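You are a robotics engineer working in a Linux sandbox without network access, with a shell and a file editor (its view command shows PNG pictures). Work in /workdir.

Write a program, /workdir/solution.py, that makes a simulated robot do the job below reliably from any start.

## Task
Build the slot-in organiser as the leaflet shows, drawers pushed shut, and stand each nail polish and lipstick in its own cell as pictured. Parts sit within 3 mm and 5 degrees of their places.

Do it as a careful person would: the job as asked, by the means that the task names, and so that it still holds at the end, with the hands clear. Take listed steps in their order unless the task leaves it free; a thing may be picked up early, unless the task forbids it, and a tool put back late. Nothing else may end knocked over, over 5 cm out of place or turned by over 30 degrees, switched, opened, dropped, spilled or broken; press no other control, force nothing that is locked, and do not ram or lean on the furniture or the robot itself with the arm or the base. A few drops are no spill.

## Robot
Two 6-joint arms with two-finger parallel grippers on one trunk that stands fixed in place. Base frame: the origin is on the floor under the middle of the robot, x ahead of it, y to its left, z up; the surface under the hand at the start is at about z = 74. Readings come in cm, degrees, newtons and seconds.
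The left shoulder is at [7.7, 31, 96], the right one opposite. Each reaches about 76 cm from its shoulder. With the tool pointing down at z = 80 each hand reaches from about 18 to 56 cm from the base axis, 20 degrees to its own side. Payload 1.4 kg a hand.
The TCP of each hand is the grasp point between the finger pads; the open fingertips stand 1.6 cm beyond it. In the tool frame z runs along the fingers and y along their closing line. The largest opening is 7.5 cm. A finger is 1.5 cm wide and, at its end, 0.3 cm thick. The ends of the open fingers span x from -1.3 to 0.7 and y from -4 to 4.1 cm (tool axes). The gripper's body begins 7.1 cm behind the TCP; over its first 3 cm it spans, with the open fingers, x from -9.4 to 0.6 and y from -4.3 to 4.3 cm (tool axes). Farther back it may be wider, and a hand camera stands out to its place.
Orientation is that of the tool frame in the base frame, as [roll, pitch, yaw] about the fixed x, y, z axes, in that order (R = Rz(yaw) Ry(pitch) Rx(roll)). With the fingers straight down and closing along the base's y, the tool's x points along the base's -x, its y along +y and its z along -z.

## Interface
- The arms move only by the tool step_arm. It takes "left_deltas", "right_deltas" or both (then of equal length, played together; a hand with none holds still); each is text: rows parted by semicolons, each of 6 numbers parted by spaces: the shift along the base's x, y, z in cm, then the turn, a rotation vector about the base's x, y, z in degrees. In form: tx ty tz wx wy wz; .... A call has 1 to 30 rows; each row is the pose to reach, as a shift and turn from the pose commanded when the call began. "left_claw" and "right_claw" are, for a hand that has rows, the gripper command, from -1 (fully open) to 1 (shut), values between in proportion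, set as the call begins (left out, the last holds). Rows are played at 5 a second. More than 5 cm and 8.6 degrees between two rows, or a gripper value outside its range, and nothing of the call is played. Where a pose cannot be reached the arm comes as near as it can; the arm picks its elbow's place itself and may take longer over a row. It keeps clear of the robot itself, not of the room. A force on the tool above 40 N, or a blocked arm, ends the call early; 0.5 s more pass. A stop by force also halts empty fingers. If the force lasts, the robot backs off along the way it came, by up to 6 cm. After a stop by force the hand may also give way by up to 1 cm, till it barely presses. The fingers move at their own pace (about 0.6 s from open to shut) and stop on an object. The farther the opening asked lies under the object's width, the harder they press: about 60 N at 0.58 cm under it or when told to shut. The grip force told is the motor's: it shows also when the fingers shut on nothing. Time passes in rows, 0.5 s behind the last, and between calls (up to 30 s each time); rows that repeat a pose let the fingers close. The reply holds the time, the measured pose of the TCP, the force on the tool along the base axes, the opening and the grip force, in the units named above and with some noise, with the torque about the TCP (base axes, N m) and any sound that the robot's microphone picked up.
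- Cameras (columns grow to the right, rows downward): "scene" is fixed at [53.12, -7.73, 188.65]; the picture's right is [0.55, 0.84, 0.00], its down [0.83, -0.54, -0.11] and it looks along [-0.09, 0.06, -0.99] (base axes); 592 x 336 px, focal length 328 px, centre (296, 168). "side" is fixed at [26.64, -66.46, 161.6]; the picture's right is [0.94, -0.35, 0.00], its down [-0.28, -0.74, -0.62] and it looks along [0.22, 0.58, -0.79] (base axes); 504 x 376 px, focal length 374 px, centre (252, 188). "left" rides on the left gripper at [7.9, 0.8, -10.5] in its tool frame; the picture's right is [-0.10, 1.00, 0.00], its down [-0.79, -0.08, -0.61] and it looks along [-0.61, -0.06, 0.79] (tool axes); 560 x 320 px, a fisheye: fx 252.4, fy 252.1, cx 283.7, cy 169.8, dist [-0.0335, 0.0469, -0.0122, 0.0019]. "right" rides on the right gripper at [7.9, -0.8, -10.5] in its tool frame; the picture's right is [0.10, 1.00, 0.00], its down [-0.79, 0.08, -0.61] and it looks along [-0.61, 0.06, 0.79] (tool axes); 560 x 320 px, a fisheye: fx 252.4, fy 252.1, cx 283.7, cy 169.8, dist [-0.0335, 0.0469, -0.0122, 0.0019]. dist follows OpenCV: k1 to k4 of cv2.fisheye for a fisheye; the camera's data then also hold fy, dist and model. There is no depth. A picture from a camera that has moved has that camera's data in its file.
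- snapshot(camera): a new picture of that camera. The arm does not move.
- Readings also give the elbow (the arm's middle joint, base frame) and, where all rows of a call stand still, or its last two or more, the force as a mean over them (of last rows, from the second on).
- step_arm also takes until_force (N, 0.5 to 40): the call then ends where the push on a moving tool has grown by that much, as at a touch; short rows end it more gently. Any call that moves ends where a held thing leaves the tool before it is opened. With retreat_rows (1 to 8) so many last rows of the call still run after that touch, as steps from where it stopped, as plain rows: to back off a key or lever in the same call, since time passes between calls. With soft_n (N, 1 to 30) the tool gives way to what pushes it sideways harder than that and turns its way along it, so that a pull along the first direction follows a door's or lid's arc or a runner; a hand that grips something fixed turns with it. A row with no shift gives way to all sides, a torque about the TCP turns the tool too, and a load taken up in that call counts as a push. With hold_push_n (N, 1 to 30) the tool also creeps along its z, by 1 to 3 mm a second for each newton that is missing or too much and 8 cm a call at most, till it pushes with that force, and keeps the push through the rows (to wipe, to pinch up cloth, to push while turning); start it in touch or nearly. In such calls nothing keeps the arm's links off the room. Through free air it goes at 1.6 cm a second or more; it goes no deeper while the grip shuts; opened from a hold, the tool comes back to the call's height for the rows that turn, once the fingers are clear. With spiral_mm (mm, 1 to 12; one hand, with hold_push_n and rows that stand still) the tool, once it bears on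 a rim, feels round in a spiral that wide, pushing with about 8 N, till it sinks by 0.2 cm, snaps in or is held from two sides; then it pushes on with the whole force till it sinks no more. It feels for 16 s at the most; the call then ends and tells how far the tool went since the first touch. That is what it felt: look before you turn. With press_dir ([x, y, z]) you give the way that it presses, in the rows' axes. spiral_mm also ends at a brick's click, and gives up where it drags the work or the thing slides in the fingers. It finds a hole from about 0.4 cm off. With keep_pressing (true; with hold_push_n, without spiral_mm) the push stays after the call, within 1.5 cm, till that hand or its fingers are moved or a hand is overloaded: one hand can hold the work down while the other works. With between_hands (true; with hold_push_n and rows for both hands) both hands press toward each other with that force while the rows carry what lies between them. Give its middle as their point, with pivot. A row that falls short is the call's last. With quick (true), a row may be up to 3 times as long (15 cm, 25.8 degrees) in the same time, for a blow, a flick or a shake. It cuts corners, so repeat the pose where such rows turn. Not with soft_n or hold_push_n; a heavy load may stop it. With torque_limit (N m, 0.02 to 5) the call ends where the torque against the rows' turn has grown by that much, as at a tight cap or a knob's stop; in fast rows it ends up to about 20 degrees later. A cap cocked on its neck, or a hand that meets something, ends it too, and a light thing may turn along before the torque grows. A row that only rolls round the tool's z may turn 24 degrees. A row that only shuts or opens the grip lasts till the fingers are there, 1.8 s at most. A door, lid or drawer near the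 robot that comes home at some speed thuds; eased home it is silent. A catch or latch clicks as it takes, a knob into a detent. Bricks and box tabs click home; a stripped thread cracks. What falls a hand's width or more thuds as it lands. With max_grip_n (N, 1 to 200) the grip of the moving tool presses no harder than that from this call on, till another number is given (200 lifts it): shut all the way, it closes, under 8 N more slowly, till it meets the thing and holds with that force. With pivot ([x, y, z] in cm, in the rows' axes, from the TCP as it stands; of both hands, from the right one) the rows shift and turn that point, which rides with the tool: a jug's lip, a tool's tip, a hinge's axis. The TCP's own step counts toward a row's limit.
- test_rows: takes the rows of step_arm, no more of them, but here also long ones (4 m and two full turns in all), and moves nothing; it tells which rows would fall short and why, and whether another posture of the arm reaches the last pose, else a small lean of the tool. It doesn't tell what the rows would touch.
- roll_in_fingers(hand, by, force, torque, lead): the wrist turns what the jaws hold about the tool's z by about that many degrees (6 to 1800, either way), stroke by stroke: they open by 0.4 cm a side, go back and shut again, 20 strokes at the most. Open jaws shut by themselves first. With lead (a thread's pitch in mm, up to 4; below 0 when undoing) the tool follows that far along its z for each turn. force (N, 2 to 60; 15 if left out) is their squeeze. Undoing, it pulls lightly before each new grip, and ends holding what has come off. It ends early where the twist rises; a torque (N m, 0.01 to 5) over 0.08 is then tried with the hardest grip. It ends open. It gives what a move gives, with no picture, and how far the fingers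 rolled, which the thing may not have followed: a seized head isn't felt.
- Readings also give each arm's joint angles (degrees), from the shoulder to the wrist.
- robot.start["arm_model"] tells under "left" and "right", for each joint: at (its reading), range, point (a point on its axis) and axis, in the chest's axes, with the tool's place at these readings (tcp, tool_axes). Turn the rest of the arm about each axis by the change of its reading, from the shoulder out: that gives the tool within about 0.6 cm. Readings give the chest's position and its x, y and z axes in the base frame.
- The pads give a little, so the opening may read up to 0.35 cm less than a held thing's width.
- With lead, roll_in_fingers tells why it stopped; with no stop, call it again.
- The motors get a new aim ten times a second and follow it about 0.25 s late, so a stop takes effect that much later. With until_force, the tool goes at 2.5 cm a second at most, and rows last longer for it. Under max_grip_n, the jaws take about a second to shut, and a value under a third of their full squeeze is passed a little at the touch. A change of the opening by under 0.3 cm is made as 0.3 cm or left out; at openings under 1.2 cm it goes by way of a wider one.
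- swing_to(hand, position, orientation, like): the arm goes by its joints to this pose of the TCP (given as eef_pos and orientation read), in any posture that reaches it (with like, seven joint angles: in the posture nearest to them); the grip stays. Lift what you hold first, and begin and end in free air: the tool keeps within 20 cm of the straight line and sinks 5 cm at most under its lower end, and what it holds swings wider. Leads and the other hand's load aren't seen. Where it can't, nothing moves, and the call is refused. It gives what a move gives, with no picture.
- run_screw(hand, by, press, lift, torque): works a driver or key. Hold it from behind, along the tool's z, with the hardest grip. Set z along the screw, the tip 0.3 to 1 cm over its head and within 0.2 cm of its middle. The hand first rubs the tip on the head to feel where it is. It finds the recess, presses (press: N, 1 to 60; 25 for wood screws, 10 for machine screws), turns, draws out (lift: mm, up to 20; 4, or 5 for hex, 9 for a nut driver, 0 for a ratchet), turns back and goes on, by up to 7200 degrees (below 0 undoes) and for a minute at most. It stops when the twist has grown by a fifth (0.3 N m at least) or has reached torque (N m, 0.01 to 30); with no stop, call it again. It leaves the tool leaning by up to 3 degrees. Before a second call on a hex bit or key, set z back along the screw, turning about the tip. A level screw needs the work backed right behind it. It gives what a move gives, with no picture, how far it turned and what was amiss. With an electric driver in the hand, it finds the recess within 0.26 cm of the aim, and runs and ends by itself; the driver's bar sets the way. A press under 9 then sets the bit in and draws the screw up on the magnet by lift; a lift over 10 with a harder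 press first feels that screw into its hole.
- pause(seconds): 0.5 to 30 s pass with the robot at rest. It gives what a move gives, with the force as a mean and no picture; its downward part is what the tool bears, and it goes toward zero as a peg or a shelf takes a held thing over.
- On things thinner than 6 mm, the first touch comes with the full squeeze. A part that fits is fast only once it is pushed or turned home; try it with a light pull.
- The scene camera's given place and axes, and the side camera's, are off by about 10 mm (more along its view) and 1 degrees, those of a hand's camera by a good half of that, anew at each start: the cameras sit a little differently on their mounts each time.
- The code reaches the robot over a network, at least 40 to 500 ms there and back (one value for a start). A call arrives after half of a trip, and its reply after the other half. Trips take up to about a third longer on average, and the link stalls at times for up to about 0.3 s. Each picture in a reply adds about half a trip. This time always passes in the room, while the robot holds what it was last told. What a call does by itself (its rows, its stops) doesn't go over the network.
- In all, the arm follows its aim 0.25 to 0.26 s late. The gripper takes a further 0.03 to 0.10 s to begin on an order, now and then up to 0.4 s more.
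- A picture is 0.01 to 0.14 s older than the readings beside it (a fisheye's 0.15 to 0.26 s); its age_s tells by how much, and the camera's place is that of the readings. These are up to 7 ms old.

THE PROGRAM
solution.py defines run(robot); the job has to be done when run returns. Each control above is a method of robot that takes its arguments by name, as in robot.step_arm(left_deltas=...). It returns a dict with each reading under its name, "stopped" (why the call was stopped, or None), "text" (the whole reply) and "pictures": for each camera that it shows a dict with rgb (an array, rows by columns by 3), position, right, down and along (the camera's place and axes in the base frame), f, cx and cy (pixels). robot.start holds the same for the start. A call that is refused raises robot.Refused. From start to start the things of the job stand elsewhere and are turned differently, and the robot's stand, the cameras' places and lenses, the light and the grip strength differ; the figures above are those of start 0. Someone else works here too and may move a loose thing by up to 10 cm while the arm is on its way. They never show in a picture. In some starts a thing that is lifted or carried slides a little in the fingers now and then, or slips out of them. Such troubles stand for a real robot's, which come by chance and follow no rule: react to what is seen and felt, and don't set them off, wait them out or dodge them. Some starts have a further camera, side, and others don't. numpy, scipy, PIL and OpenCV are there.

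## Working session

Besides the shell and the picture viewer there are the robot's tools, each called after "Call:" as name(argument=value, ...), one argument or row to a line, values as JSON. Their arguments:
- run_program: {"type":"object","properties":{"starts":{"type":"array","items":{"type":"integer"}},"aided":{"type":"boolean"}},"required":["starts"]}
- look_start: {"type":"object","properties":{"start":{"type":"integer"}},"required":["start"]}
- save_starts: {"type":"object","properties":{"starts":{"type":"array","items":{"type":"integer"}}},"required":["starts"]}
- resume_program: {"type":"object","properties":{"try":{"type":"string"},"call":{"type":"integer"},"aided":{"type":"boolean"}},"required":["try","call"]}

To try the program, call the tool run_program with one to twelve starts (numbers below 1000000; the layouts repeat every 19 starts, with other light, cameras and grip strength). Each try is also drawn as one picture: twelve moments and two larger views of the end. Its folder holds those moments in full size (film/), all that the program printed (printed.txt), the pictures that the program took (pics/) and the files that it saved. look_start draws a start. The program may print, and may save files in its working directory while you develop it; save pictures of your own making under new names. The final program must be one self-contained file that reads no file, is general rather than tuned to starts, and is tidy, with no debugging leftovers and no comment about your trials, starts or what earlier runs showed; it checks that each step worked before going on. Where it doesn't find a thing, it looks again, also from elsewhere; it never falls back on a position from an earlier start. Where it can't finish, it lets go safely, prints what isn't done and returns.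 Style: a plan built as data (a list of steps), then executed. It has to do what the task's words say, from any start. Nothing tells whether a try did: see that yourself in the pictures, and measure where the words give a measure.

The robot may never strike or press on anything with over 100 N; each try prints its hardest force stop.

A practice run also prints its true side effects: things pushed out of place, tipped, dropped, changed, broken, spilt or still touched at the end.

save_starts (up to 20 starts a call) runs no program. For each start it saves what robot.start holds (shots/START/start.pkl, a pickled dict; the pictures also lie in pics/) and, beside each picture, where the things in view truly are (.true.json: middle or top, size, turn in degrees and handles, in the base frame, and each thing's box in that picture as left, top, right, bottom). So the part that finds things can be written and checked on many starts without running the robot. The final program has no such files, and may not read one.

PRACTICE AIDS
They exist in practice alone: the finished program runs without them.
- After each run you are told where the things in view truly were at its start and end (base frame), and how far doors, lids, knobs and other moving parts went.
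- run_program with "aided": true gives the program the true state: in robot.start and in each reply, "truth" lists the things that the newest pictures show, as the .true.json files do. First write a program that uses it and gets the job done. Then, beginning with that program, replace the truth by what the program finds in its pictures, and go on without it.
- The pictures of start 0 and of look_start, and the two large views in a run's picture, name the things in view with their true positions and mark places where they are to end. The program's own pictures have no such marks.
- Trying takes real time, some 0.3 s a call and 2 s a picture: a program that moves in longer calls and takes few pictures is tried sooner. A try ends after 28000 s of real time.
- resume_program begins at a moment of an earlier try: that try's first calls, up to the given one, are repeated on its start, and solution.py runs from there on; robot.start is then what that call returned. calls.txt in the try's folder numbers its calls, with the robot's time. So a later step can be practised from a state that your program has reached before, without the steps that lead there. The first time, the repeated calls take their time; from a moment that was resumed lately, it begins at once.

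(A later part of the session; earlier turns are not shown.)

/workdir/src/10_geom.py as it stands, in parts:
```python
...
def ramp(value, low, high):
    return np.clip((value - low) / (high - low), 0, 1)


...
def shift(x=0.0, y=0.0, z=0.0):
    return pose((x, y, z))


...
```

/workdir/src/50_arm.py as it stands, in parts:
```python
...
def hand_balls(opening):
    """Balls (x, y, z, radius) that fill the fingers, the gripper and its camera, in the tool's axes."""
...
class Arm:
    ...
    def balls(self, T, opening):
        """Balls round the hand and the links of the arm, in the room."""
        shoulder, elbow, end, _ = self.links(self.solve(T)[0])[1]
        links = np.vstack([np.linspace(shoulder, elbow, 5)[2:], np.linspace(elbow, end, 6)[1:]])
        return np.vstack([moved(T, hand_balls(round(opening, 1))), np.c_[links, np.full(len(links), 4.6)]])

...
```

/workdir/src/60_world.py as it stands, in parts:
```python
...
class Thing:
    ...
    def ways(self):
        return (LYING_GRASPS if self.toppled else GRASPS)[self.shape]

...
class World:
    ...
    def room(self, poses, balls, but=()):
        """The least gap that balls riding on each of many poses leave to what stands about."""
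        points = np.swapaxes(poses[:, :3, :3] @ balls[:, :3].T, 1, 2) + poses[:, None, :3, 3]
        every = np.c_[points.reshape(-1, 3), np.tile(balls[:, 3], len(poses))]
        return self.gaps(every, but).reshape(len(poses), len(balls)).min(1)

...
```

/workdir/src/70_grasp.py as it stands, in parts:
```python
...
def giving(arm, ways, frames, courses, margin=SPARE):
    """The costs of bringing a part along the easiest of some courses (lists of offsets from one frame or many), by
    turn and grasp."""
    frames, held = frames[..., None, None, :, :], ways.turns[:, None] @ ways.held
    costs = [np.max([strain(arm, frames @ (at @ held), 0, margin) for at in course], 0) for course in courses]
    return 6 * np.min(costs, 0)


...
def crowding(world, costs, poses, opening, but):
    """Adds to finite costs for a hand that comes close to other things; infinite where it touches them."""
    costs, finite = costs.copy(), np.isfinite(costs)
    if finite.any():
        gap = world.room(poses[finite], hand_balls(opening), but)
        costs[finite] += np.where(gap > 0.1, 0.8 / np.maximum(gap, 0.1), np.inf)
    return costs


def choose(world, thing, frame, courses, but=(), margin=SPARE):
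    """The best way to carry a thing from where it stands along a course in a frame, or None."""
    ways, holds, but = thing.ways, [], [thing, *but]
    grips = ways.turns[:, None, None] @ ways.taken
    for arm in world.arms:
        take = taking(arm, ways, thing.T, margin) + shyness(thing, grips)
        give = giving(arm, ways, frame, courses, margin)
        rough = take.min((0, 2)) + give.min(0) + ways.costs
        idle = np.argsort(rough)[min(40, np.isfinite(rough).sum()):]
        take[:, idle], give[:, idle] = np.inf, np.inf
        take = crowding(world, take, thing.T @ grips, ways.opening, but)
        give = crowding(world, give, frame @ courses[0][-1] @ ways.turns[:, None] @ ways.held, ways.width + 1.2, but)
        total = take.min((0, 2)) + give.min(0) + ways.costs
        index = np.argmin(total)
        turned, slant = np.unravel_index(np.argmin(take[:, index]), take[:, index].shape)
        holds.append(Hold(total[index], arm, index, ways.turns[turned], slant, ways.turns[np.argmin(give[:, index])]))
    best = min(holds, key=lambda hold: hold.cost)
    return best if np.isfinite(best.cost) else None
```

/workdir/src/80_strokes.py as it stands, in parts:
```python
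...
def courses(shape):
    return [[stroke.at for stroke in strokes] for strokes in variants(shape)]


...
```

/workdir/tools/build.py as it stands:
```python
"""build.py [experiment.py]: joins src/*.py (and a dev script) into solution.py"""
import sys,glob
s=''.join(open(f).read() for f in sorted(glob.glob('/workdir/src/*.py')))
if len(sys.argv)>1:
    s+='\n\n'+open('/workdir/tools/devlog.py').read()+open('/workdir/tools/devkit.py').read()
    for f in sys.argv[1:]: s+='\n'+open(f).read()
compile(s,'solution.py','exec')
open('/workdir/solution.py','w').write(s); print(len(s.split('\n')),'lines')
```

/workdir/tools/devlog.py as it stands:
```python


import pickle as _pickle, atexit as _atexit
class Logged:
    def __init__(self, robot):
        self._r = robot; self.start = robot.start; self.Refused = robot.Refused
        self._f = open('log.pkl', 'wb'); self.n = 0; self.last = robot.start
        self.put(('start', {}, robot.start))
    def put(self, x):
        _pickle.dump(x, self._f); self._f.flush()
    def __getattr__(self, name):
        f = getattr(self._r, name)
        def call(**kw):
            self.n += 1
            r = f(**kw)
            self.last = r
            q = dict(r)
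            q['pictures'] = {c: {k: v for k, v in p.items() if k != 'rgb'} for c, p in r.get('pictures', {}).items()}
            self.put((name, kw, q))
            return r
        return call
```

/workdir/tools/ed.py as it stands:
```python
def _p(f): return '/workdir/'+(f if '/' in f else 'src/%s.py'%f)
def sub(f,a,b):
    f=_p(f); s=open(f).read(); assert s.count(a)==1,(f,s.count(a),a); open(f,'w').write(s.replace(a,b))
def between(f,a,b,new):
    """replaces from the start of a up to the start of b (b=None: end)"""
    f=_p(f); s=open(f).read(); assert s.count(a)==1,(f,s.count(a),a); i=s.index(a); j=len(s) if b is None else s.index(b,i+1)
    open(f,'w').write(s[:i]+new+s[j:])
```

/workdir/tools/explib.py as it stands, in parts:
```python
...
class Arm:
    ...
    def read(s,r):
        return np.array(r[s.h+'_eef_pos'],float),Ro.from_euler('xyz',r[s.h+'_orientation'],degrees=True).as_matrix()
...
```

```bash
cd /workdir; cat src/60_world.py
```

```text
# ----------------------------------------------------------------------------------------------
# What is known of the room, and the robot's moves and looks in it
# ----------------------------------------------------------------------------------------------

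TABLE, TABLE_LENGTH, LONGEST_ROW = 74.0, 160.0, (4.8, 8.3)

# How far a thing may lie from where it is taken to be: deviations along and about its axes.
ROUGH = np.array([1.2, 1.2, 0.05, 0.2, 0.2, 4.0])
STANDING = np.array([0.3, 0.3, 0.05, 0.2, 0.2, 2.0])
IN_HAND = np.array([0.4, 0.05, 0.4, 1.2, 4.0, 1.0])
RAILED = np.array([0.3, 0.15, 0.03, 3.5, 0.2, 0.5])
LEANING = np.array([0.5, 0.15, 0.03, 7.0, 0.2, 0.5])
RUNNING = np.array([0.1, 0.8, 0.03, 0.2, 0.1, 1.0])
LET_GO = np.array([0.15, 0.15, 0.25, 1.5, 1.5, 1.0])
ON_FLOOR = np.array([0.3, 0.05, 0.02, 0.5, 1.0, 1.0])
SEATED = np.array([0.03, 0.03, 0.03, 0.3, 0.1, 0.1])
DENSITY = {"wood": 0.65, "white": 1.15, "rose": 1.0}


class Failed(Exception):
    """A step that did not work out."""


class Blocked(Failed):
    """A move that the robot did not finish."""


class Thing:
    """A part: loose in the room, or riding at a pose on a hand or on the base."""

    def __init__(self, name, shape):
        self.name, self.shape = name, shape
        self.on, self.at, self.spread = None, None, np.zeros(6)
        self.pivot = np.eye(4)
        self.attempts, self.missed, self.unchecked = 0, [], None
        self.upset = self.toppled = False
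        low, high = shape.hull
        self.middle = (low + high) / 2
        self.weight = DENSITY.get(shape.material, 0.8) * np.prod(np.diff(shape.boxes, axis=1), -1).sum() / 100
        self.balls = np.vstack([self._filled(b) for b in ([shape.hull] if isinstance(shape, Solid) else shape.boxes)])

    @staticmethod
    def _filled(b):
        radius = min(0.75, (b[1] - b[0]).min() / 2)
        marks = [np.linspace(low + radius, high - radius, math.ceil((high - low - 2 * radius) / 1.6 - 1e-6) + 1)
                 for low, high in b.T]
        return np.array([(*point, radius) for point in itertools.product(*marks)])

    @property
    def T(self):
        return self.at if self.on is None else self.on.T @ self.at

    @property
    def centre(self):
        return apply(self.T, self.middle)

    @property
    def held(self):
        return isinstance(self.on, Arm)

    @property
    def ways(self):
        return (LYING_GRASPS if self.toppled else GRASPS)[self.shape]

    def rides_on(self, other):
        return self.on is other or isinstance(self.on, Thing) and self.on.rides_on(other)

    def put(self, on, at, spread, pivot=None):
        """Sets where the thing is. Its spread counts about a pivot: by default its origin, or level axes if it lies."""
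        self.on, self.at, self.spread, self.pivot = on, np.array(at), np.array(spread, float), pivot
        if not self.held:
            self.toppled = isinstance(self.shape, Round) and tilt_of(at) > 60
            self.pivot = pose(self.middle, at[:3, :3].T) if self.toppled else np.eye(4)


def gaps_to_boxes(balls, T, boxes):
    """The distance from each ball to the boxes of something that stands at T."""
    points = apply(inv(T), balls[:, :3])[:, None]
    beyond = np.maximum(boxes[:, 0] - points, points - boxes[:, 1])
    distance = np.linalg.norm(np.maximum(beyond, 0), axis=-1) + np.minimum(beyond.max(-1), 0)
    return distance.min(1) - balls[:, 3]


def gaps_to_balls(a, b):
    return (cdist(a[:, :3], b[:, :3]) - b[:, 3]).min(1) - a[:, 3]


class World:
    def __init__(self, robot):
        self.robot = robot
        self.left, self.right = self.arms = [Arm(name, robot.start) for name in ("left", "right")]
        self.things = {name: Thing(name, shape) for name, shape in SHAPES.items()}
        self.fixtures, self.lost, self.top, self.tints, self.scene_shift = [], [], None, {}, np.zeros(3)
        self.site, self.rack_home, self.rack_near, self.kept_free = None, None, None, np.zeros((0, 4))

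    def __getitem__(self, name):
        return self.things[name]

    def other(self, arm):
        return self.left if arm is self.right else self.right

    def known(self):
        return [thing for thing in self.things.values() if thing.at is not None]

    def trays(self):
        return [thing for thing in self.known() if thing.shape in (TRAY, RACK)]

    def small(self):
        """The bottles and drawers that stand about."""
        return [thing for thing in self.known() if thing.on is None and thing.name in POLISHES + LIPSTICKS + DRAWERS]

    def near(self, point, count=6, reach=22.0):
        """The things that stand next to a point."""
        things = [thing for thing in self.known() if not thing.held]
        far = {thing: gaps_to_boxes(np.r_[point, 0][None], thing.T, thing.shape.hull[None])[0] for thing in things}
        return [thing for thing in sorted(things, key=far.get)[:count] if far[thing] < reach]

    def shaded(self, thing):
        """Whether a thing is the base or a panel under the deck."""
        deck = self["deck"]
        below = thing.shape in (BASE, BACK, SIDE) and deck.at is not None and deck.centre[2] > thing.centre[2] + 2
        return below and np.linalg.norm(deck.centre - thing.centre) < 14

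    def floor(self, point):
        """The height of what a thing stands on at a point."""
        on_tray = any((np.abs(apply(inv(tray.T), point)[:2]) < tray.shape.hull[1, :2]).all() for tray in self.trays())
        return TABLE + TRAY_FLOOR * on_tray

    def on_table(self, points):
        """How far points lie inside the table's edge."""
        return -(points[..., :2] @ self.top[:, :2].T + self.top[:, 2]).max(-1)

    def play(self, arm, readings, push=(0, 0, 0), spot=(0, 0, 0), rest=0, claw=None, nudges=()):
        """Takes a hand through readings, one for each row, while its push changes to the one given; nudges add
        to the push row by row."""
        shares = np.r_[np.minimum(1, np.arange(1, len(readings) + 1) / min(len(readings), 5)), np.ones(rest)][:, None]
        pushes, spots = arm.push + shares * (push - arm.push), arm.spot + shares * (spot - arm.spot)
        pushes[:len(nudges)] += np.reshape(nudges, (-1, 3))
        rows = [arm.sent]
        for T in map(arm.command, list(readings) + [readings[-1]] * rest, pushes, spots):
            count = 1 + int(max(np.array(apart(rows[-1], T)) / LONGEST_ROW))
            rows += [blend(rows[-1], T, (k + 1) / count) for k in range(count)]
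        arm.push, arm.spot, arm.aim = np.array(push, float), np.array(spot, float), readings[-1]
        for first in range(1, len(rows), 30):
            self._send(arm, rows[first:first + 30], claw)

    def _send(self, arm, rows, claw):
        deltas = [np.r_[T[:3, 3] - arm.sent[:3, 3], rotvec(T[:3, :3] @ arm.sent[:3, :3].T)] for T in rows]
        arguments = {arm.name + "_deltas": ";".join(" ".join(f"{v:.4f}" for v in row) for row in deltas)}
        if claw is not None:
            arguments[arm.name + "_claw"] = claw
        try:
            reply = self.robot.step_arm(**arguments)
        except self.robot.Refused as refusal:
            arm.aim = arm.read.copy()
            raise Blocked(str(refusal)) from refusal
        for each in self.arms:
            each.take(reply)
        arm.sent = rows[-1]
        if reply["stopped"] or "as far as the arm can" in reply["text"]:
            arm.aim, arm.push, arm.trim, arm.adrift = arm.read.copy(), np.zeros(3), np.zeros(3), True
            arm.sent = arm.read.copy() if reply["stopped"] else arm.command(arm.read, arm.push, arm.spot)
            raise Blocked(reply["stopped"] or f"the {arm.name} arm could not go on")

    def move(self, arm, poses, pace=1.0, turning=4.0, rest=2, **pushing):
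        """Moves a hand through true poses, on straight lines."""
        self.play(arm, paced(arm.aim, [arm.reading(T) for T in poses], pace, turning), rest=rest, **pushing)

    def glide(self, arm, poses, pace=1.0, turning=4.0, learning=0.5):
        """Moves a hand through free air, and learns by how much it misses its aim."""
        self.move(arm, poses, pace, turning, rest=3)
        miss = arm.aim[:3, 3] - arm.read[:3, 3]
        if np.linalg.norm(miss) > 1.4:
            self.back_off(arm)
            raise Failed(f"something is in the way of the {arm.name} hand")
        arm.trim = np.clip(arm.trim + learning * miss, -0.7, 0.7)

    def back_off(self, arm):
        """Raises a hand into free air, and takes what it then misses its aim by as a drift of its command."""
        self.move(arm, [arm.within_reach(shift(z=2) @ arm.T)], 0.6, rest=3)
        arm.sent, arm.adrift = arm.read @ inv(arm.aim) @ arm.sent, False

    def relax(self, arm):
        """Lets a hand stay where it has got to, without pushing."""
        self.play(arm, [blend(arm.aim, arm.read, share) for share in (0.5, 1)], rest=1)

    def grip(self, arm, opening):
        """Sets the fingers to an opening; at 0 they shut on what is between them."""
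        if not opening or abs(opening - arm.opening) > 0.3:
            claw = float(np.clip(1 - 2 * opening / 7.55, -1, 1))
            self.play(arm, [arm.aim], arm.push, arm.spot, rest=1 if opening > arm.opening else 3, claw=claw)

    def picture(self, camera, balance=False):
        picture = Picture(self.robot.snapshot(camera=camera)["pictures"][camera])
        if balance:
            self.tints.setdefault(camera, []).extend(table_tint(picture))
        if self.tints.get(camera):
            picture.balance(np.median(self.tints[camera], 0))
        return picture

    def calibrate(self, arm, pictures):
        """Finds where a hand's camera sits, from the outline of its fingers at given openings."""
        node, tool, fit = Node(arm.given_mount), Node(np.eye(4)), Fit()
        fit.tie(node, None, arm.given_mount, [0.55, 0.55, 0.55, 0.45, 0.45, 0.45])
        for picture, opening in pictures:
            fit.see(Body(picture, node), [Body(Fingers(opening), tool)])
        fit.sweep(40).sweep(10).refine()
        arm.mount = node.T
        return fit.support()[0] > 0.8

    def gaps(self, balls, but=()):
        """For each ball the distance (up to 5) to the table, the walls, the trunk and what no hand holds."""
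        least = np.min([balls[:, 2] - balls[:, 3] - TABLE, trunk_gaps(balls, balls[:, 3]) + 0.5]
                       + [arm.wall_gaps(balls, balls[:, 3]) for arm in self.arms], 0)
        return self.gaps_to_things(balls, but, least)

    def gaps_to_things(self, balls, but=(), least=5.0):
        least = np.minimum(least, np.full(len(balls), 5.0))
        for thing in self.known() + self.fixtures:
            if thing not in but and not thing.held:
                T = thing.T
                close = gaps_to_boxes(balls, T, thing.shape.hull[None]) < least
                least[close] = np.minimum(least[close], gaps_to_boxes(balls[close], T, thing.shape.boxes))
        return least

    def room(self, poses, balls, but=()):
        """The least gap that balls riding on each of many poses leave to what stands about."""
        points = np.swapaxes(poses[:, :3, :3] @ balls[:, :3].T, 1, 2) + poses[:, None, :3, 3]
        every = np.c_[points.reshape(-1, 3), np.tile(balls[:, 3], len(poses))]
        return self.gaps(every, but).reshape(len(poses), len(balls)).min(1)

    def look(self, arms, things):
        """Takes a picture with each of these hands and fits the hands and these things to them."""
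        return sighting(self, {arm: self.hand_picture(arm) for arm in arms}, things)

    def hand_picture(self, arm, balance=False):
        picture = self.picture(arm.name, balance)
        arm.read = picture.T @ inv(arm.given_mount)
        return picture


class Sight:
    """Pictures of the hands' cameras taken at one moment, and what they tell about hands and things. With `wider`
    over 1, the hands and what they hold are sought farther from where they are taken to be."""

    def __init__(self, world, pictures, things, wider=1.0):
        self.world, self.wider = world, wider
        self.things = [thing for thing in things if thing.at is not None]
        self.nodes = {each: Node(each.T) for each in world.arms + world.known()}
        self.views = {arm: Body(picture, self.nodes[arm], arm.mount) for arm, picture in pictures.items()}
        self.bodies = {thing: Body(thing.shape, self.nodes[thing], shaded=world.shaded(thing)) for thing in world.known()}
        near = [thing for thing in world.known() if thing not in self.things
                and any(np.linalg.norm(thing.centre - other.centre) < 22 for other in self.things)]
        self.screens = [self.bodies[thing] for thing in near]
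        self.screens += [Body(Gripper(arm.opening), self.nodes[arm]) for arm in world.arms]
        self.last, self.alone, self.shown, self.strays = None, {}, {}, []

    def _see(self, fit, arms, things, bodies=None):
        rest = [self.bodies[thing] for thing in self.things if thing not in things]
        for arm in arms:
            fit.see(self.views[arm], bodies or [self.bodies[thing] for thing in things], rest + self.screens)
        return fit

    def _sweep(self, fit, mover, radius, tries):
        """Sweeps for a hand or a thing, and takes along what rides on it."""
        before = self.nodes[mover].T
        for reach in (radius, 20)[:1 + (radius > 45)]:
            fit.sweep(round(reach), tries)
        for thing in self.bodies:
            if thing.rides_on(mover):
                self.nodes[thing].T = self.nodes[mover].T @ inv(before) @ self.nodes[thing].T

    def _spread(self, thing):
        if thing in self.strays:
            return ROUGH * (1.2, 1.2, 1, 1, 1, 1.5)
        return np.maximum(thing.spread, IN_HAND * self.wider / 1.5) if thing.held and self.wider > 1 else thing.spread

    def _tie(self, fit, thing):
        fit.tie(self.nodes[thing], self.nodes.get(thing.on), thing.at, self._spread(thing), thing.pivot)

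    def _sweep_hand(self, arm):
        standing = [thing for thing in self.things if not thing.held]
        loose = min([thing.spread[:2].max() for thing in standing if thing.on is None], default=0.0)
        spread = arm.spread(self.wider) + rotated(np.diag([loose, loose, 0, 0, 0, loose * 2]) ** 2, arm.read[:3, :3].T)
        size, fit = math.sqrt(np.diag(spread) @ [1, 1, 1, 0.1, 0.1, 0.1] / 3), Fit()
        fit.tie(self.nodes[arm], None, arm.T, spread)
        self._see(fit, [arm], standing)
        if arm.holds in self.things:
            held = Body(arm.holds.shape, self.nodes[arm], inv(self.nodes[arm].T) @ self.nodes[arm.holds].T)
            self._see(fit, [other for other in self.views if other is not arm], [arm.holds], [held])
        if size > 0.1:
            self._sweep(fit, arm, min(70, 8 + 30 * size), 1200 if self.wider == 1 else 3600)

    def _sweep_thing(self, thing, arms):
        spread, fit = self._spread(thing), Fit()
        size = spread[:3].max() + 0.1 * spread[3:].max()
        if size > 0.35:
            self._tie(fit, thing)
            self._sweep(self._see(fit, arms, [thing]), thing, min(40, 6 + 20 * size), 600)

    def fit(self):
        """Sweeps for each hand, then for each uncertain thing, and refines all together. A loose thing that does not
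        show among others that do is sought farther off."""
        for arm in sorted(self.views, key=lambda each: each.holds is not None):
            if arm.holds in self.things and len(self.views) > 1:
                self._sweep_thing(arm.holds, [arm])
            self._sweep_hand(arm)
        for thing in self.things:
            if thing.held or len(self.things) > 1:
                self._sweep_thing(thing, self.views)
        self.settle()
        if any(self.sure(thing, 30) for thing in self.things if not thing.held):
            self.strays = [thing for thing in self.things
                           if thing.on is None and self.shown[thing][0] < 0.5 and self.shown[thing][1] > 20]
        for thing in self.strays:
            self._sweep_thing(thing, self.views)
        return self.settle() if self.strays else self

    def settle(self):
        self.last = fit = Fit()
        for arm in self.views:
            fit.tie(self.nodes[arm], None, arm.T, arm.spread(self.wider))
        for thing in self.things:
            self._tie(fit, thing)
        self._see(fit, self.views, self.things).refine()
        self.alone = {thing: fit.support(self.bodies[thing]) for thing in self.things}
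        for thing in self.things:
            shares, pieces = np.array([self.alone[each] for each in self.things if each is thing or each.rides_on(thing)]).T
            self.shown[thing] = (shares @ pieces / max(pieces.sum(), 1e-6), pieces.sum())
        return self

    def borne_out(self):
        """How well the worst of the pictures, and what the hands hold, agree with the fit."""
        shares = [self.last.support(view=view) for view in self.views.values()]
        shares += [np.add(self.shown[thing], (0.25 * isinstance(thing.shape, Round), 0))
                   for thing in self.things if thing.held]
        return min([share for share, pieces in shares if pieces > 15], default=0.0)

    def merit(self):
        """By how many pieces the fit is borne out rather than not."""
        share, pieces = self.last.support()
        return (share - 0.45) * pieces

    def sure(self, thing, pieces=15):
        """Whether a thing, with what it carries, showed where it was fitted."""
        least = (0.42 if isinstance(thing.shape, Round) else 0.58) + 0.1 * (thing in self.strays)
        return (np.array([self.shown[thing], self.alone[thing]]) > [(least, pieces), (0.7, 40)]).all(1).any()

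    def placed(self, arm):
        """Whether the pictures tell where a hand is: by what it sees, or by what it is seen to hold."""
        shares = [self.last.support(self.bodies[thing], self.views[arm]) for thing in self.things if not thing.held]
        shares += [self.last.support(self.bodies[arm.holds], view) for other, view in self.views.items()
                   if arm.holds in self.things and other is not arm and self.placed(other)]
        return self.last.support(view=self.views[arm])[0] > 0.45 and any(s > 0.62 and n > 15 for s, n in shares)

    def adopt(self):
        """Takes over the hands and the things that were well seen."""
        for arm in filter(self.placed, self.views):
            arm.learn(self.nodes[arm].T, self.last.doubt(self.nodes[arm]))
        for thing in filter(self.sure, self.things):
            node = self.nodes[thing]
            thing.at = node.T if thing.on is None else inv(self.nodes[thing.on].T) @ node.T
            if thing.on is None:
                to_pivot = adjoint(inv(thing.pivot))
                left = np.sqrt(np.diag(to_pivot @ self.last.doubt(node) @ to_pivot.T))
                thing.spread = np.minimum(self._spread(thing), np.maximum(left, [0.1, 0.1, 0.03, 0.1, 0.1, 0.4]))
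            elif thing.held and len(self.views) > 1:
                thing.spread = np.minimum(thing.spread, IN_HAND / 2.5)
        return self


def sighting(world, pictures, things):
    """The best fit to some pictures; one that agrees with nothing is left out."""
    sight = Sight(world, pictures, things).fit()
    if sight.borne_out() < 0.68:
        wide = Sight(world, pictures, things, 2.5).fit()
        sight = wide if wide.last.support()[0] > sight.last.support()[0] + 0.04 else sight
    good = {arm: picture for arm, picture in pictures.items() if arm.holds or sight.placed(arm)}
    return sighting(world, good, things) if 0 < len(good) < len(pictures) else sight
```

```bash
cd /workdir; cat src/65_find.py src/75_survey.py
```

```text
# ----------------------------------------------------------------------------------------------
# Finding things in a whole picture
# ----------------------------------------------------------------------------------------------

WORK_AREA = box(20, 85, -80, 70, 0, 0)[:, :2]
TABLE_COLOUR = np.array([138.0, 150.0, 147.0], np.float32)


def table_tint(picture):
    """How the table's colour in a picture differs from its true one; nothing if little of the table shows."""
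    spots = apply(inv(picture.T), list(itertools.product(range(38, 80), range(-70, 70), [TABLE])))
    pixels = picture.project(spots)
    colours = picture.colours(pixels[picture.inside(pixels) & (spots[:, 2] > 1)])
    colours = colours[(colours.max(1) > 80) & (colours[:, 0] < 1.15 * colours[:, 1])]
    if len(colours) < 500:
        return []
    usual = np.median(colours, 0)
    for _ in range(6):
        ratio = np.log((colours + 1) / (usual + 1))
        level = ratio.mean(1)
        weight = np.exp(-((ratio - level[:, None]) ** 2).sum(1) / 0.06**2 - (level / 0.35) ** 2) + 1e-9
        usual = weight @ colours / weight.sum()
    return [(usual / TABLE_COLOUR).astype(np.float32)]


def disc(radius):
    return cv2.getStructuringElement(cv2.MORPH_ELLIPSE, (2 * radius + 1,) * 2)


class Search:
    """One picture taken from a known place, and the parts of it that are hidden or already accounted for."""

    def __init__(self, world, picture, T):
        self.world, self.picture, self.T, self.back = world, picture, T, inv(T)
        self.view = Body(picture, Node(T))
        self.pixels = np.stack(np.meshgrid(*map(np.arange, picture.size)), -1)
        ground = self.ground(self.pixels, TABLE + 2)[..., :2]
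        self.area = picture.inside(self.pixels, 1) & ((ground > WORK_AREA[0]) & (ground < WORK_AREA[1])).all(-1)
        self.screens = [Body(Gripper(arm.opening), Node(arm.T)) for arm in world.arms]
        self.hidden, self.taken = ~picture.inside(self.pixels, 1), np.zeros(self.area.shape, bool)
        for arm, screen in zip(world.arms, self.screens):
            for lump in screen.what.lumps:
                self.hidden |= self.mask(apply(arm.T, lump.points), 2)
            for ball in arm.balls(arm.T, arm.opening):
                if ball[3] > 2 and np.linalg.norm(ball[:3] - T[:3, 3]) > 18:
                    self.hidden |= self.mask(ball[:3] + 0.75 * ball[3] * corners(box(-1, 1, -1, 1, -1, 1)))

    def ground(self, pixels, height):
        """Where the rays of pixels meet a level plane."""
        rays = self.picture.rays(pixels) @ self.T[:3, :3].T
        return self.T[:3, 3] + rays * (height - self.T[2, 3]) / np.minimum(rays[..., 2:], -0.05)

    def figure(self, points):
        """The outline, in pixels, of the convex body round points of the room."""
        P = apply(self.back, points)
        if self.picture.fisheye:
            P = ((P[:, None] + P) / 2).reshape(-1, 3)
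        P = P[P[:, 2] > 0.5]
        return cv2.convexHull(self.picture.project(P).astype(np.float32))[:, 0] if len(P) > 2 else None

    def mask(self, points, wider=0):
        mask, figure = np.zeros(self.area.shape, np.uint8), self.figure(points)
        if figure is not None:
            cv2.fillConvexPoly(mask, np.rint(np.clip(figure, -3000, 3000)).astype(np.int32), 1)
        return cv2.dilate(mask, disc(wider)) > 0

    def claim(self, thing):
        points = thing.shape.skin if isinstance(thing.shape, Round) else corners(thing.shape.hull)
        if thing in self.world.fixtures:
            points = (thing.shape.skin - thing.middle) * (0.8, 0.8, 0.6) + thing.middle
            points = points[ConvexHull(points).vertices]
        self.taken |= self.mask(apply(thing.T, points), 1)

    def from_above(self, image, height):
        """An image of the picture laid out on a level plane: one cell for each centimetre of x and y."""
        spots = np.stack(np.meshgrid(np.arange(100), np.arange(200) - 100, [height], indexing="ij"), -1)[:, :, 0]
        P = apply(self.back, spots)
        pixels = self.picture.project(P)
        shown = self.picture.inside(pixels, 1) & (P[..., 2] > 1)
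        return np.uint8(shown & (self.picture.colours(pixels, np.float32(image * ~self.hidden)) > 0.5))

    def table(self):
        """The cells of the table that show bare."""
        bare = cv2.morphologyEx(self.from_above(likeness("table", self.picture.rgb), TABLE), cv2.MORPH_OPEN, disc(1))
        patches, count = ndimage.label(bare)
        large = 1 + np.flatnonzero(ndimage.sum(bare, patches, range(1, count + 1)) > 150)
        return np.argwhere(np.isin(patches, large)) - (0, 100)

    def fixtures(self):
        """Boxes round the large pale things on the table."""
        rgb = self.picture.rgb
        pale = (rgb.max(-1) > 100) & (likeness("table", rgb) < 0.3) & (likeness("wood", rgb) < 0.6) & ~self.taken
        cells = self.from_above(pale & (likeness("rose", rgb) < 0.5), TABLE + 3)
        cells *= self.world.on_table(np.moveaxis(np.indices(cells.shape), 0, -1) - (0, 100)) > 2
        cells = cv2.morphologyEx(cv2.morphologyEx(cells, cv2.MORPH_OPEN, disc(1)), cv2.MORPH_CLOSE, disc(2))
        found = []
        for outline in cv2.findContours(cells, cv2.RETR_EXTERNAL, cv2.CHAIN_APPROX_SIMPLE)[0]:
            if np.prod(cv2.minAreaRect(outline)[1]) > 480:
                filled = np.argwhere(cv2.fillConvexPoly(np.zeros_like(cells), cv2.convexHull(outline), 1)) - (0, 100)
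                strips = [filled[filled[:, 0] // 3 == row] for row in np.unique(filled[:, 0] // 3)]
                boxes = [np.c_[[strip.min(0) - 0.5, strip.max(0) + 0.5], [0, 11]] for strip in strips]
                found.append(Thing("fixture", Solid("white", boxes, spacing=9)))
                found[-1].put(None, shift(z=TABLE), np.zeros(6))
        return found

    def guesses(self, thing, stances):
        """Poses at which the thing's figure fills a patch of its colour, the best first, with their merits."""
        unknown = self.hidden | self.taken
        like = seeds = np.float32(likeness(thing.shape.material, self.picture.rgb) * ~unknown)
        if thing.shape.material == "dark":
            like = np.float32((1 - likeness("table", self.picture.rgb)) * ~unknown)
        inner = np.where(unknown, np.float32(0.4), like)
        patches, _ = ndimage.label(ndimage.binary_dilation((seeds > 0.5) & self.area))
        found = []
        for index, place in enumerate(ndimage.find_objects(patches), 1):
            patch = self.pixels[place][(patches[place] == index) & (seeds[place] > 0.5)]
            for stance, yaws in stances:
                found += self._laid(thing, stance, yaws, patch, inner, like)
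        return sorted(found, key=lambda guess: -guess[0])

    def _laid(self, thing, stance, yaws, patch, inner, like):
        middle = apply(stance, thing.shape.skin.mean(0))
        centre = self.ground(patch.mean(0), TABLE + middle[2])
        rim = max(2, round(0.8 * self.picture.f[0] / np.linalg.norm(centre - self.T[:3, 3])))
        found = []
        for yaw in yaws:
            T = flat(*centre, yaw) @ pose(-middle) @ stance
            figure = self.figure(apply(T, thing.shape.skin))
            if figure is None or not 0.15 < len(patch) / (cv2.contourArea(figure) + 1) < 8:
                continue
            corner = np.floor(figure.min(0)).astype(int) - rim
            size = np.ceil(figure.max(0)).astype(int) + rim + 1 - corner
            stencil = np.zeros(size[::-1], np.uint8)
            cv2.fillConvexPoly(stencil, np.rint((figure - corner) * 16).astype(np.int32), 1, shift=4)
            ring = cv2.dilate(stencil, disc(rim)) - stencil
            play = np.abs(np.ptp(patch, axis=0) - np.ptp(figure, axis=0)).astype(int) // 2 + 2 * rim + size // 6
            merit = 0
            for image, kernel, sign in ((inner, cv2.erode(stencil, np.ones((2, 2))), 1), (like, ring, -1)):
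                window = cv2.warpAffine(image, np.c_[np.eye(2), play - corner], tuple((size + 2 * play).tolist()))
                merit += sign * cv2.matchTemplate(window, np.float32(kernel / max(1, kernel.sum())), cv2.TM_CCORR)
            _, best, _, at = cv2.minMaxLoc(merit)
            found.append((best, pose(self.ground(patch.mean(0) + at - play, centre[2]) - centre) @ T))
        return found

    def fitted(self, thing, T):
        """A resting pose drawn onto the picture's edges, and the share of its edges that the picture bears out."""
        if thing.shape.material != "dark":
            middle = apply(T, thing.middle)
            rise = self.world.floor(middle) - TABLE
            T = pose((middle - self.T[:3, 3]) * rise / (middle[2] - self.T[2, 3])) @ T
        node, fit = Node(T), Fit()
        fit.tie(node, None, T, [0.6, 0.6, 0.02, 0.1, 0.1, 5], pose(thing.middle, T[:3, :3].T))
        fit.see(self.view, [Body(thing.shape, node)], self.screens)
        fit.sweep(8, 300).refine()
        return node.T, fit.support()[0]

    def find(self, thing, stances, near=None, within=1e3):
        """The best pose for a thing with its merit (2 at best), or None."""
        tried = []
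        for merit, T in self.guesses(thing, stances):
            if merit < 0.3 or len(tried) > 3 + 16 * thing.upset:
                break
            close = near is None or np.linalg.norm(apply(T, thing.middle)[:2] - near[:2]) < within
            if close and all(max(apart(T, U) / np.array([2, 25])) > 1 for _, U, _ in tried):
                fitted, support = self.fitted(thing, T)
                tried.append((merit + support, T, fitted))
        return max(tried, key=lambda each: each[0])[::2] if tried else None

    def share(self, material, thing):
        """Where the pixels of a material lie that show on a tray, in the tray's axes."""
        shown = self.mask(apply(thing.T, thing.shape.skin)) & ~self.hidden & (likeness(material, self.picture.rgb) > 0.5)
        return apply(inv(thing.T), self.ground(self.pixels[shown], TABLE + 3))

    def sample(self, thing, T, points):
        """The colours at points of a thing that stands at T, or None if they are mostly out of sight."""
        P = apply(self.back @ T, points)
        pixels = self.picture.project(P)
        shown = self.picture.inside(pixels) & (P[:, 2] > 1) & ~thing.shape.hides(apply(inv(T), self.T[:3, 3]), points)
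        shown &= self.picture.colours(pixels, np.float32(self.hidden)) < 0.1
        for other in self.world.near(T[:3, 3]):
            if other is not thing:
                shown &= ~other.shape.hides(apply(inv(other.T), self.T[:3, 3]), apply(inv(other.T) @ T, points))
        return self.picture.colours(pixels[shown]) if shown.mean() > 0.3 else None

    def facing(self, thing, T):
        """How well the picture agrees that a thing faces as it does at T, by its knob, label, groove or band; 0 if
        these are out of sight."""
        along = np.linspace(-1, 1, 20)[:, None] * (1, 0, 0)
        if isinstance(thing.shape, Round):
            side = 1.12 * unit(apply(inv(T), self.T[:3, 3]) * (1, 1, 0))
            mark, plain = (side + (z + 0.7 * along[:, :1]) * UP for z in (BAND, thing.shape.hull[1, 2] - BAND))
        elif thing.shape is DRAWER:
            mark, plain = 0.4 * along + (0, -4.5, 2.92), 0.5 * along + 2.2 * np.sign(along) + (0, -4.5, 2.92)
        elif thing.shape is DECK:
            mark, plain = 2.6 * along + (0, -4.72, 2.3), 1.5 * along + 5.5 * np.sign(along) + (0, -4.72, 2.3)
        else:
            mark, plain = (8 * along + (0, y, BASE_TOP + 0.02) for y in (GROOVE_Y, GROOVE_Y + 1.2))
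        mark, plain = self.sample(thing, T, mark), self.sample(thing, T, plain)
        if mark is None or plain is None:
            return 0.0
        if isinstance(thing.shape, Round):
            return (np.ptp(mark, axis=0).sum() - np.ptp(plain, axis=0).sum()) / plain.mean(0).sum()
        if thing.shape is DRAWER:
            return likeness("wood", mark).mean() - likeness("wood", plain).mean() - 0.2
        return 0.85 - np.median(mark[:, 0]) / np.median(plain[:, 0])


# ----------------------------------------------------------------------------------------------
# Finding the things
# ----------------------------------------------------------------------------------------------

FOUND = 1.0


def stances(thing):
    """The ways in which a thing may rest, each with the yaws at which its outline differs."""
    if isinstance(thing.shape, Round):
        return [(np.eye(4), [0])] + [(lying(thing), range(0, 360, 15))] * thing.upset
    return [(np.eye(4), range(0, 90 if thing.shape is DRAWER else 180, 10))]


def lying(thing):
    """The pose of a bottle on its side, with its middle over the origin."""
    return shift(-thing.middle[2], 0, thing.shape.hull[1, 0]) @ turn(y=90)


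def top_points(thing):
    points = apply(thing.T, corners(thing.shape.hull) * (1.02, 1.02, 1.05))
    return points[np.argsort(points[:, 2])[4:]]


def searching(world, picture, T, but=()):
    """A search in which the things already known are accounted for."""
    search = Search(world, picture, T)
    for thing in world.known() + world.fixtures:
        if thing.shape not in (TRAY, RACK) and not any(thing is other or thing.rides_on(other) for other in but):
            search.claim(thing)
    return search


def pick_out(search, thing, least=FOUND, **where):
    """Looks for a thing in a picture, and takes over its pose if it shows well enough."""
    merit, T = search.find(thing, stances(thing), **where) or (0, None)
    if merit > least:
        thing.put(None, T, ROUGH)
        search.claim(thing)
    return merit > least


def alike(thing, T):
    """The poses at which a thing has the same outline as at T."""
    middle, steps = ((0, 0.79, 0), 90) if thing.shape is DRAWER else (thing.middle, 360 if thing.name in POLISHES else 180)
    return [about(apply(T, middle), angle * UP) @ T for angle in range(0, 360, steps)]


def read_scene(world):
    """Finds the table, the trays, what else stands there and the parts in the fixed camera's picture."""
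    picture = world.picture("scene", balance=True)
    search, rack, tray = Search(world, picture, picture.T), world["rack"], world["tray"]
    cells = search.table()
    world.top, world.left.wall = ConvexHull(cells).equations, float(cells[:, 1].max())
    world.right.wall = world.left.wall - TABLE_LENGTH
    if not (pick_out(search, rack, 0.6) and pick_out(search, tray, 0.6)):
        raise Failed("the trays are not to be seen")
    if len(search.share("wood", rack)) > len(search.share("wood", tray)):
        rack.at, tray.at = tray.at, rack.at
    if np.sum(search.share("white", rack)[:, 1]) < 0:
        rack.at = rack.at @ turn(z=180)
    for name, (_, x, y) in RAILS.items():
        world[name].put(rack, shift(x, y, TRAY_FLOOR), RAILED)
    world.fixtures = search.fixtures()
    search = searching(world, picture, picture.T, but=[world[name] for name in RAILS])
    pick_out(search, world["deck"], near=tray.centre, within=20)
    for thing in world.things.values():
        if thing.at is None:
            pick_out(search, thing)


def inspect(world, thing, height=52):
    """Looks at a thing whose place is roughly known with a hand's camera, and finds where and which way round it
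    stands. Gives the search in that picture, or None if the thing does not show there."""
    far, before = 22 + 0.4 * np.ptp(thing.shape.hull, axis=0).max(), thing.at
    arm = look_from(world, [arm for arm in world.arms if not arm.holds], top_points(thing), far=far, height=height,
                    across=thing.T[:3, 1] if thing.shape is DECK else None)
    picture = world.hand_picture(arm, balance=True)
    riders = [other for other in world.known() if other.rides_on(thing)]
    search = Search(world, picture, arm.T @ arm.mount)
    for other in world.known():
        if other is not thing and other.shape is thing.shape:
            search.claim(other)
    figure = Thing(thing.name, BUILT) if world["deck"].on is thing else thing
    found, sights = search.find(figure, stances(thing), near=thing.centre, within=14), []
    for T in [before] + [min(alike(thing, T), key=lambda each: apart(each, before)[1]) for T in (found or ())[1:]]:
        thing.put(None, T, ROUGH)
        sight = sighting(world, {arm: picture}, [thing] + riders)
        sights.append((sight.merit(), T, sight))
    _, T, sight = max(sights, key=lambda each: each[0])
    thing.put(None, T, ROUGH)
    if thing.shape in (BASE, DECK, DRAWER) and not riders or thing.toppled and thing.name in LIPSTICKS:
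        search, poses = Search(world, picture, sight.views[arm].T), alike(thing, sight.nodes[thing].T)
        marks = np.array([search.facing(thing, T) for T in poses])
        if marks.max() < 0.08 and np.sort(marks)[-2] > -0.08:
            thing.put(None, before, ROUGH)
            return None
        sight.nodes[thing].T = poses[np.argmax(marks)]
        thing.put(None, sight.nodes[thing].T, ROUGH)
    earlier = min(alike(thing, before), key=lambda each: apart(each, thing.at)[1])
    if (np.array(apart(earlier, thing.at)) < (5, 10)).all():
        thing.put(None, earlier, ROUGH / (1, 1, 1, 1, 1, 4))
    if not sight.settle().settle().adopt().sure(thing):
        thing.put(None, before, ROUGH)
        return None
    return searching(world, picture, arm.T @ arm.mount)


def searches(world, thing):
    """Searches for a thing: in the fixed camera's picture, then with the hands all over the table."""
    free = [arm for arm in world.arms if not arm.holds]
    for arm in free:
        rest(world, arm)
    picture = world.picture("scene")
    yield searching(world, picture, pose(world.scene_shift) @ picture.T, but=[thing])
    spots = np.array([(x, y, TABLE + 2) for x in (36, 56) for y in range(-60, 61, 20)])
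    for spot in sorted(spots, key=lambda each: 0 if thing.at is None else np.linalg.norm(each - thing.centre)):
        try:
            arm = look_from(world, free, spot + corners(box(-8, 8, -8, 8, 0, 0)), far=32, height=60)
        except NoWay:
            continue
        picture = world.hand_picture(arm)
        sighting(world, {arm: picture}, world.near(spot, 8)).adopt()
        yield searching(world, picture, arm.T @ arm.mount, but=[thing])


def locate(world, thing):
    """Finds a loose thing: near where it is taken to be, or else anywhere. Gives the search that showed it."""
    for height in (52, 35, 70) if thing.at is not None else ():
        search = inspect(world, thing, height)
        if search:
            return search
    for search in searches(world, thing):
        search = pick_out(search, thing) and (inspect(world, thing) or inspect(world, thing, 35))
        if search:
            return search
    raise Failed(f"the {thing.name} is nowhere to be seen")


def survey(world):
    """Sets up the cameras and finds every part."""
    for arm in world.arms:
        if not world.calibrate(arm, [(arm.lens, arm.opening)]):
            world.calibrate(arm, [(world.picture(arm.name), arm.opening)])
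        world.move(arm, by_joints(arm, [arm.T, arm.links(REST)[0]]), 3.0, 7.0)
    read_scene(world)
    seen, shifts = [], []
    for thing in map(world.things.get, ["rack", "deck", "base"] + DRAWERS):
        before = None if thing in seen or thing.at is None else thing.centre
        search = locate(world, thing)
        seen.append(thing)
        if before is not None:
            shifts.append((thing.centre - before + world.scene_shift) * (1, 1, 0))
        change, world.scene_shift = np.median(shifts, 0) - world.scene_shift, np.median(shifts, 0)
        world.top[:, 2] -= world.top[:, :2] @ change[:2]
        for arm in world.arms:
            arm.wall += change[1]
        for other in world.known() + world.fixtures:
            if other not in seen and other.on is None:
                other.at = pose(change) @ other.at
        for other in world.things.values():
            if other.at is None and pick_out(search, other):
                seen.append(other)
    for thing in world.things.values():
        if thing.at is None:
            locate(world, thing)
    world.rack_home = world["rack"].T
```

```bash
cd /workdir; cat tools/mock.py; cat exp/go.py; cat tools/go.py; ls st | head -30
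```

```text
"""mock.py state_file... : plays the plan with ideal kinematics and no pictures"""
import sys,os,time,traceback,glob
sys.path.insert(0,'/workdir/tools')
os.makedirs('/tmp/mock%d'%os.getpid(),exist_ok=True)
files=[os.path.abspath(f) for f in sys.argv[1:] if not f.startswith('-')]; V='-v' in sys.argv
os.chdir('/tmp/mock%d'%os.getpid())
for _f in sorted(glob.glob('/workdir/src/*.py'))+['/workdir/tools/devlog.py','/workdir/tools/devkit.py']: exec(compile(open(_f).read(),_f,'exec'))
class Rb: n=0; t=0; pics=0
def play(self,arm,readings,push=(0,0,0),spot=(0,0,0),rest=0,claw=None,nudges=()):
    sl=arm.slack(np.array(readings)).min()
    if sl<-0.05: note('UNREACHABLE %.1f'%sl)
    for T in [arm.aim]+list(readings): pass
    gap=between_arms(self,arm,[arm.true(T) for T in readings[::2]]).min()
    if gap<4: note('ARMS %.1f'%gap)
    g=min(self.gaps(arm.balls(arm.true(T),arm.opening),[x for x in self.known() if x.name==getattr(self,'target',None)]).min() for T in readings)
    if g<0.05 and not any(fr.name=='drag' for fr in traceback.extract_stack()):
        B=np.vstack([arm.balls(arm.true(T),arm.opening) for T in readings]); who=min([(gaps_to_boxes(B,x.T,x.shape.boxes).min(),x.name,B[np.argmin(gaps_to_boxes(B,x.T,x.shape.boxes)),3]) for x in self.known()+self.fixtures if x.name!=self.target and not x.held]+[(trunk_gaps(B,B[:,3]).min()+.5,'trunk',0)])
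        note('HAND %.1f %s r%.1f'%(g,*who[1:]))
    arm.aim=arm.read=readings[-1]; arm.joints=arm.solve(arm.read)[0]
    self.robot.n+=1; self.robot.t+=0.2*(len(readings)+rest)+0.8
def grip(self,arm,opening):
    arm.opening=opening or (GRASPS[self[self.target].shape].width if self.target else 0)
    if not opening and NOW[0]=='push_shut': arm.opening=0.0
class Seen:
    def adopt(s): return s
    def sure(s,*a,**k): return True
def look(self,arms,things,**k):
    self.robot.pics+=len(arms); NOW[2]=max(NOW[2],len(arms)); return Seen()
World.play,World.grip,World.look=play,grip,look
_reach=reach_for
def reach_for(world,arm,thing,grip,**k):
    world.target=thing.name; note('%s:%s'%(arm.name[0],short(thing.name))+'(%.0f)'%(180-tilt_of(thing.T@grip))*V,1); return _reach(world,arm,thing,grip,**k)
NOW=['',[],0]
def note(s,plain=0):
    if not plain: s='<%s@%s>'%(s,next(fr.name for fr in traceback.extract_stack()[::-1] if fr.name not in('note','play','move','glide','relax')))
    if s not in NOW[1] or plain: NOW[1].append(s)
for fn in files:
    w=undump(Rb(),open(fn).read().split('\n')[1]); out=[]; t0=time.process_time(); w.target=None; w.rack_home=w['rack'].T
    for k,s in list(enumerate(PLAN))[1:]:
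        NOW[:]=s.action.__name__,[],0; t=time.process_time()
        try: s.action(w,*map(w.things.get,s.things))
        except Failed as e: out.append('FAILED %d %s %s %s'%(k,s.things,NOW[1],e)); open('/workdir/v/mock_fail.txt','w').write('0\n'+dump(w)); break
        if s.action is choose_site: NOW[1].append('site(%.0f,%.0f|%.0f) pull %.1f'%(*w.site[:2,3],yaw_of(w.site),apart(w.rack_near,w.rack_home)[0]))
        if s.action is fit_in and NOW[2]<2: NOW[1].append('alone')
        if V or any(x[0] in '<sa' for x in NOW[1]) or len(NOW[1])>1: out.append('%d:'%k+' '.join(NOW[1])+(' %.0fs'%(time.process_time()-t) if V else ''))
    print(fn.split('/')[-2],'calls',w.robot.n,'pics',w.robot.pics,'t %.0f cpu %.0f'%(w.robot.t,time.process_time()-t0),' | '.join(out),flush=True)

_regroup0=regroup
def regroup(w,step,trouble,count=1):
    print('F',NOW[0],*NOW[1].things,'c%d'%w.robot.n,str(trouble)[:70]); dev('FAILED',trouble); mark(w,'f%d_%d'%(NOW[0],NOW[2])); NOW[2]+=1
    dev('##',NOW[0],NOW[1].action.__name__,*NOW[1].things,NOW[2])
    return _regroup0(w,step,trouble,count)
NOW=[0,None,0]
def run(robot):
    import traceback
    global ATTEMPTS
    robot=Logged(robot); ATTEMPTS=TRIES
    if STATE: robot.n=CALL; w=undump(robot,STATE)
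    else: w=World(robot)
    for k,s in list(enumerate(PLAN))[FIRST:LAST]:
        NOW[:]=k,s,0; dev('##',k,s.action.__name__,*s.things,0)
        try:
            if k==FIRST and TROUBLE: regroup(w,s,Lost(w[TROUBLE]) if TROUBLE in w.things else Failed(TROUBLE))
            carry_out(w,s)
        except Failed as e: print('GAVE UP',k,e); dev('FAILED',e); mark(w,'end'); return
        except Exception: print(traceback.format_exc()[-700:]); mark(w,'end'); return
        mark(w,str(k+1))
    print('done to',LAST)
"""go.py LAST TRIES [run_dir tag] : dev build that runs PLAN[tag:LAST]"""
import os,sys,subprocess,re
last,tries=int(sys.argv[1]),int(sys.argv[2]); call,state,first=0,'',0
if len(sys.argv)>3:
    call,state=open('/workdir/runs/%s/state_%s.txt'%(sys.argv[3],sys.argv[4])).read().split('\n'); t=sys.argv[4]
    first=1 if t=='survey' else int(re.findall(r'\d+',t)[0])
open('/workdir/exp/state.py','w').write('STATE=%r\nCALL,FIRST,LAST,TRIES=%s,%d,%d,%d\nTROUBLE=%r\n'%(state,call,first,last,tries,os.environ.get('TROUBLE')))
subprocess.run(['python3','/workdir/tools/build.py','/workdir/exp/state.py','/workdir/exp/go.py']+sys.argv[5:]); print('call',call)
0
1
10
11
12
13
14
15
16
17
18
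2
3
4
5
6
7
8
9
```

```bash
cd /workdir; cat > /tmp/e1.py <<'EOF'
exec(open('/workdir/tools/ed.py').read())
sub('70_grasp','return 6 * np.min(costs, 0)','return 4 * np.min(costs, 0)')
sub('70_grasp','''        gap = world.room(poses[finite], hand_balls(opening), but)
        costs[finite] += np.where(gap > 0.1, 0.8 / np.maximum(gap, 0.1), np.inf)
''','''        balls = hand_balls(opening)
        fingers, bulk = (world.room(poses[finite], balls[(balls[:, 3] > 1.5) == big], but) for big in (False, True))
        gap = np.minimum(fingers, bulk)
        costs[finite] += np.where(gap > 0.1, 0.8 / np.maximum(gap, 0.1) + 5 * ramp(bulk, 1.8, 0), np.inf)
''')
sub('70_grasp','''        take = crowding(world, take, thing.T @ grips, ways.opening, but)
        give = crowding(world, give, frame @ courses[0][-1] @ ways.turns[:, None] @ ways.held, ways.width + 1.2, but)
''','''        for back in (0, 4):
            take = crowding(world, take, thing.T @ grips @ shift(z=-back), ways.opening, but)
        for at in (courses[0][0], courses[0][-1]):
            give = crowding(world, give, frame @ at @ ways.turns[:, None] @ ways.held, ways.width + 1.2, but)
''')
EOF
python3 /tmp/e1.py; (python3 tools/mock.py st/{1,8,15,0,2,3,4,5,6}/s.txt > /tmp/m1.txt 2>&1 &) ; python3 tools/mock.py st/{7,9,10,11,12,13,14,16,17,18}/s.txt > /tmp/m2.txt 2>&1; cat /tmp/m1.txt /tmp/m2.txt
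```

```text
1 calls 290 pics 193 t 961 cpu 27 1:site(40,-6|-90) pull 0.0 | 2:r:purlip r:bas
8 calls 292 pics 193 t 963 cpu 28 1:site(39,-6|-105) pull 0.0 | 2:r:bas r:oralip
15 calls 343 pics 215 t 1140 cpu 37 1:site(40,-16|-135) pull 15.0 | 2:r:secdra r:bas r:pinlip | 3:l:purlip r:oralip l:rac | 8:r:firdra r:firdra
0 calls 299 pics 199 t 978 cpu 29 1:site(40,0|-90) pull 7.5 | 3:l:redlip l:rac
2 calls 311 pics 203 t 1018 cpu 28 1:site(44,2|-90) pull 12.0 | 3:l:redlip l:oralip l:rac
3 calls 282 pics 189 t 942 cpu 28 1:site(40,-6|-105) pull 0.0
4 calls 312 pics 203 t 1035 cpu 30 1:site(42,0|-90) pull 13.5 | 2:r:secdra r:bas | 3:l:oralip l:rac
5 calls 318 pics 206 t 1059 cpu 35 1:site(40,0|-90) pull 6.0 | 2:r:bas l:bas | 3:l:purlip l:rac | 8:r:firdra r:firdra
6 calls 329 pics 211 t 1080 cpu 31 1:site(42,0|-90) pull 13.5 | 2:r:secdra l:pinlip r:oralip r:bas | 3:l:redlip l:rac
7 calls 313 pics 203 t 1040 cpu 27 1:site(48,-10|-135) pull 15.0 | 2:r:yelpol r:bas r:oralip
9 calls 318 pics 207 t 1042 cpu 31 1:site(40,4|-90) pull 7.5 | 2:r:secdra r:bas | 3:l:pinlip l:purlip l:rac
10 calls 308 pics 203 t 1000 cpu 31 1:site(42,4|-90) pull 12.0 | 7:r:firdra r:secdra r:dec
11 calls 334 pics 211 t 1106 cpu 33 1:site(40,-16|-135) pull 15.0 | 2:r:firdra r:bas r:pinlip r:purlip | 3:r:oralip l:rac
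12 calls 318 pics 207 t 1060 cpu 33 1:site(44,2|-90) pull 13.5 | 2:r:secdra r:bas | 3:l:pinlip l:purlip l:rac
13 calls 351 pics 219 t 1140 cpu 32 1:site(48,-12|-135) pull 15.0 | 2:r:yelpol r:blupol r:bas r:pinlip r:purlip | 3:l:oralip l:rac | 7:r:secdra r:dec
14 calls 320 pics 207 t 1059 cpu 32 1:site(39,-4|-90) pull 9.0 | 3:l:redlip l:pinlip l:rac | 8:r:firdra r:firdra
16 calls 329 pics 211 t 1081 cpu 32 1:site(40,-4|-90) pull 7.5 | 2:r:yelpol l:purlip r:bas | 3:l:redlip r:oralip l:rac
17 calls 313 pics 203 t 1040 cpu 29 1:site(40,2|-90) pull 6.0 | 2:l:yelpol r:bas | 3:l:oralip l:rac
18 calls 318 pics 206 t 1058 cpu 34 1:site(42,-2|-90) pull 15.0 | 2:r:bas r:bas | 3:l:redlip l:oralip l:rac
```

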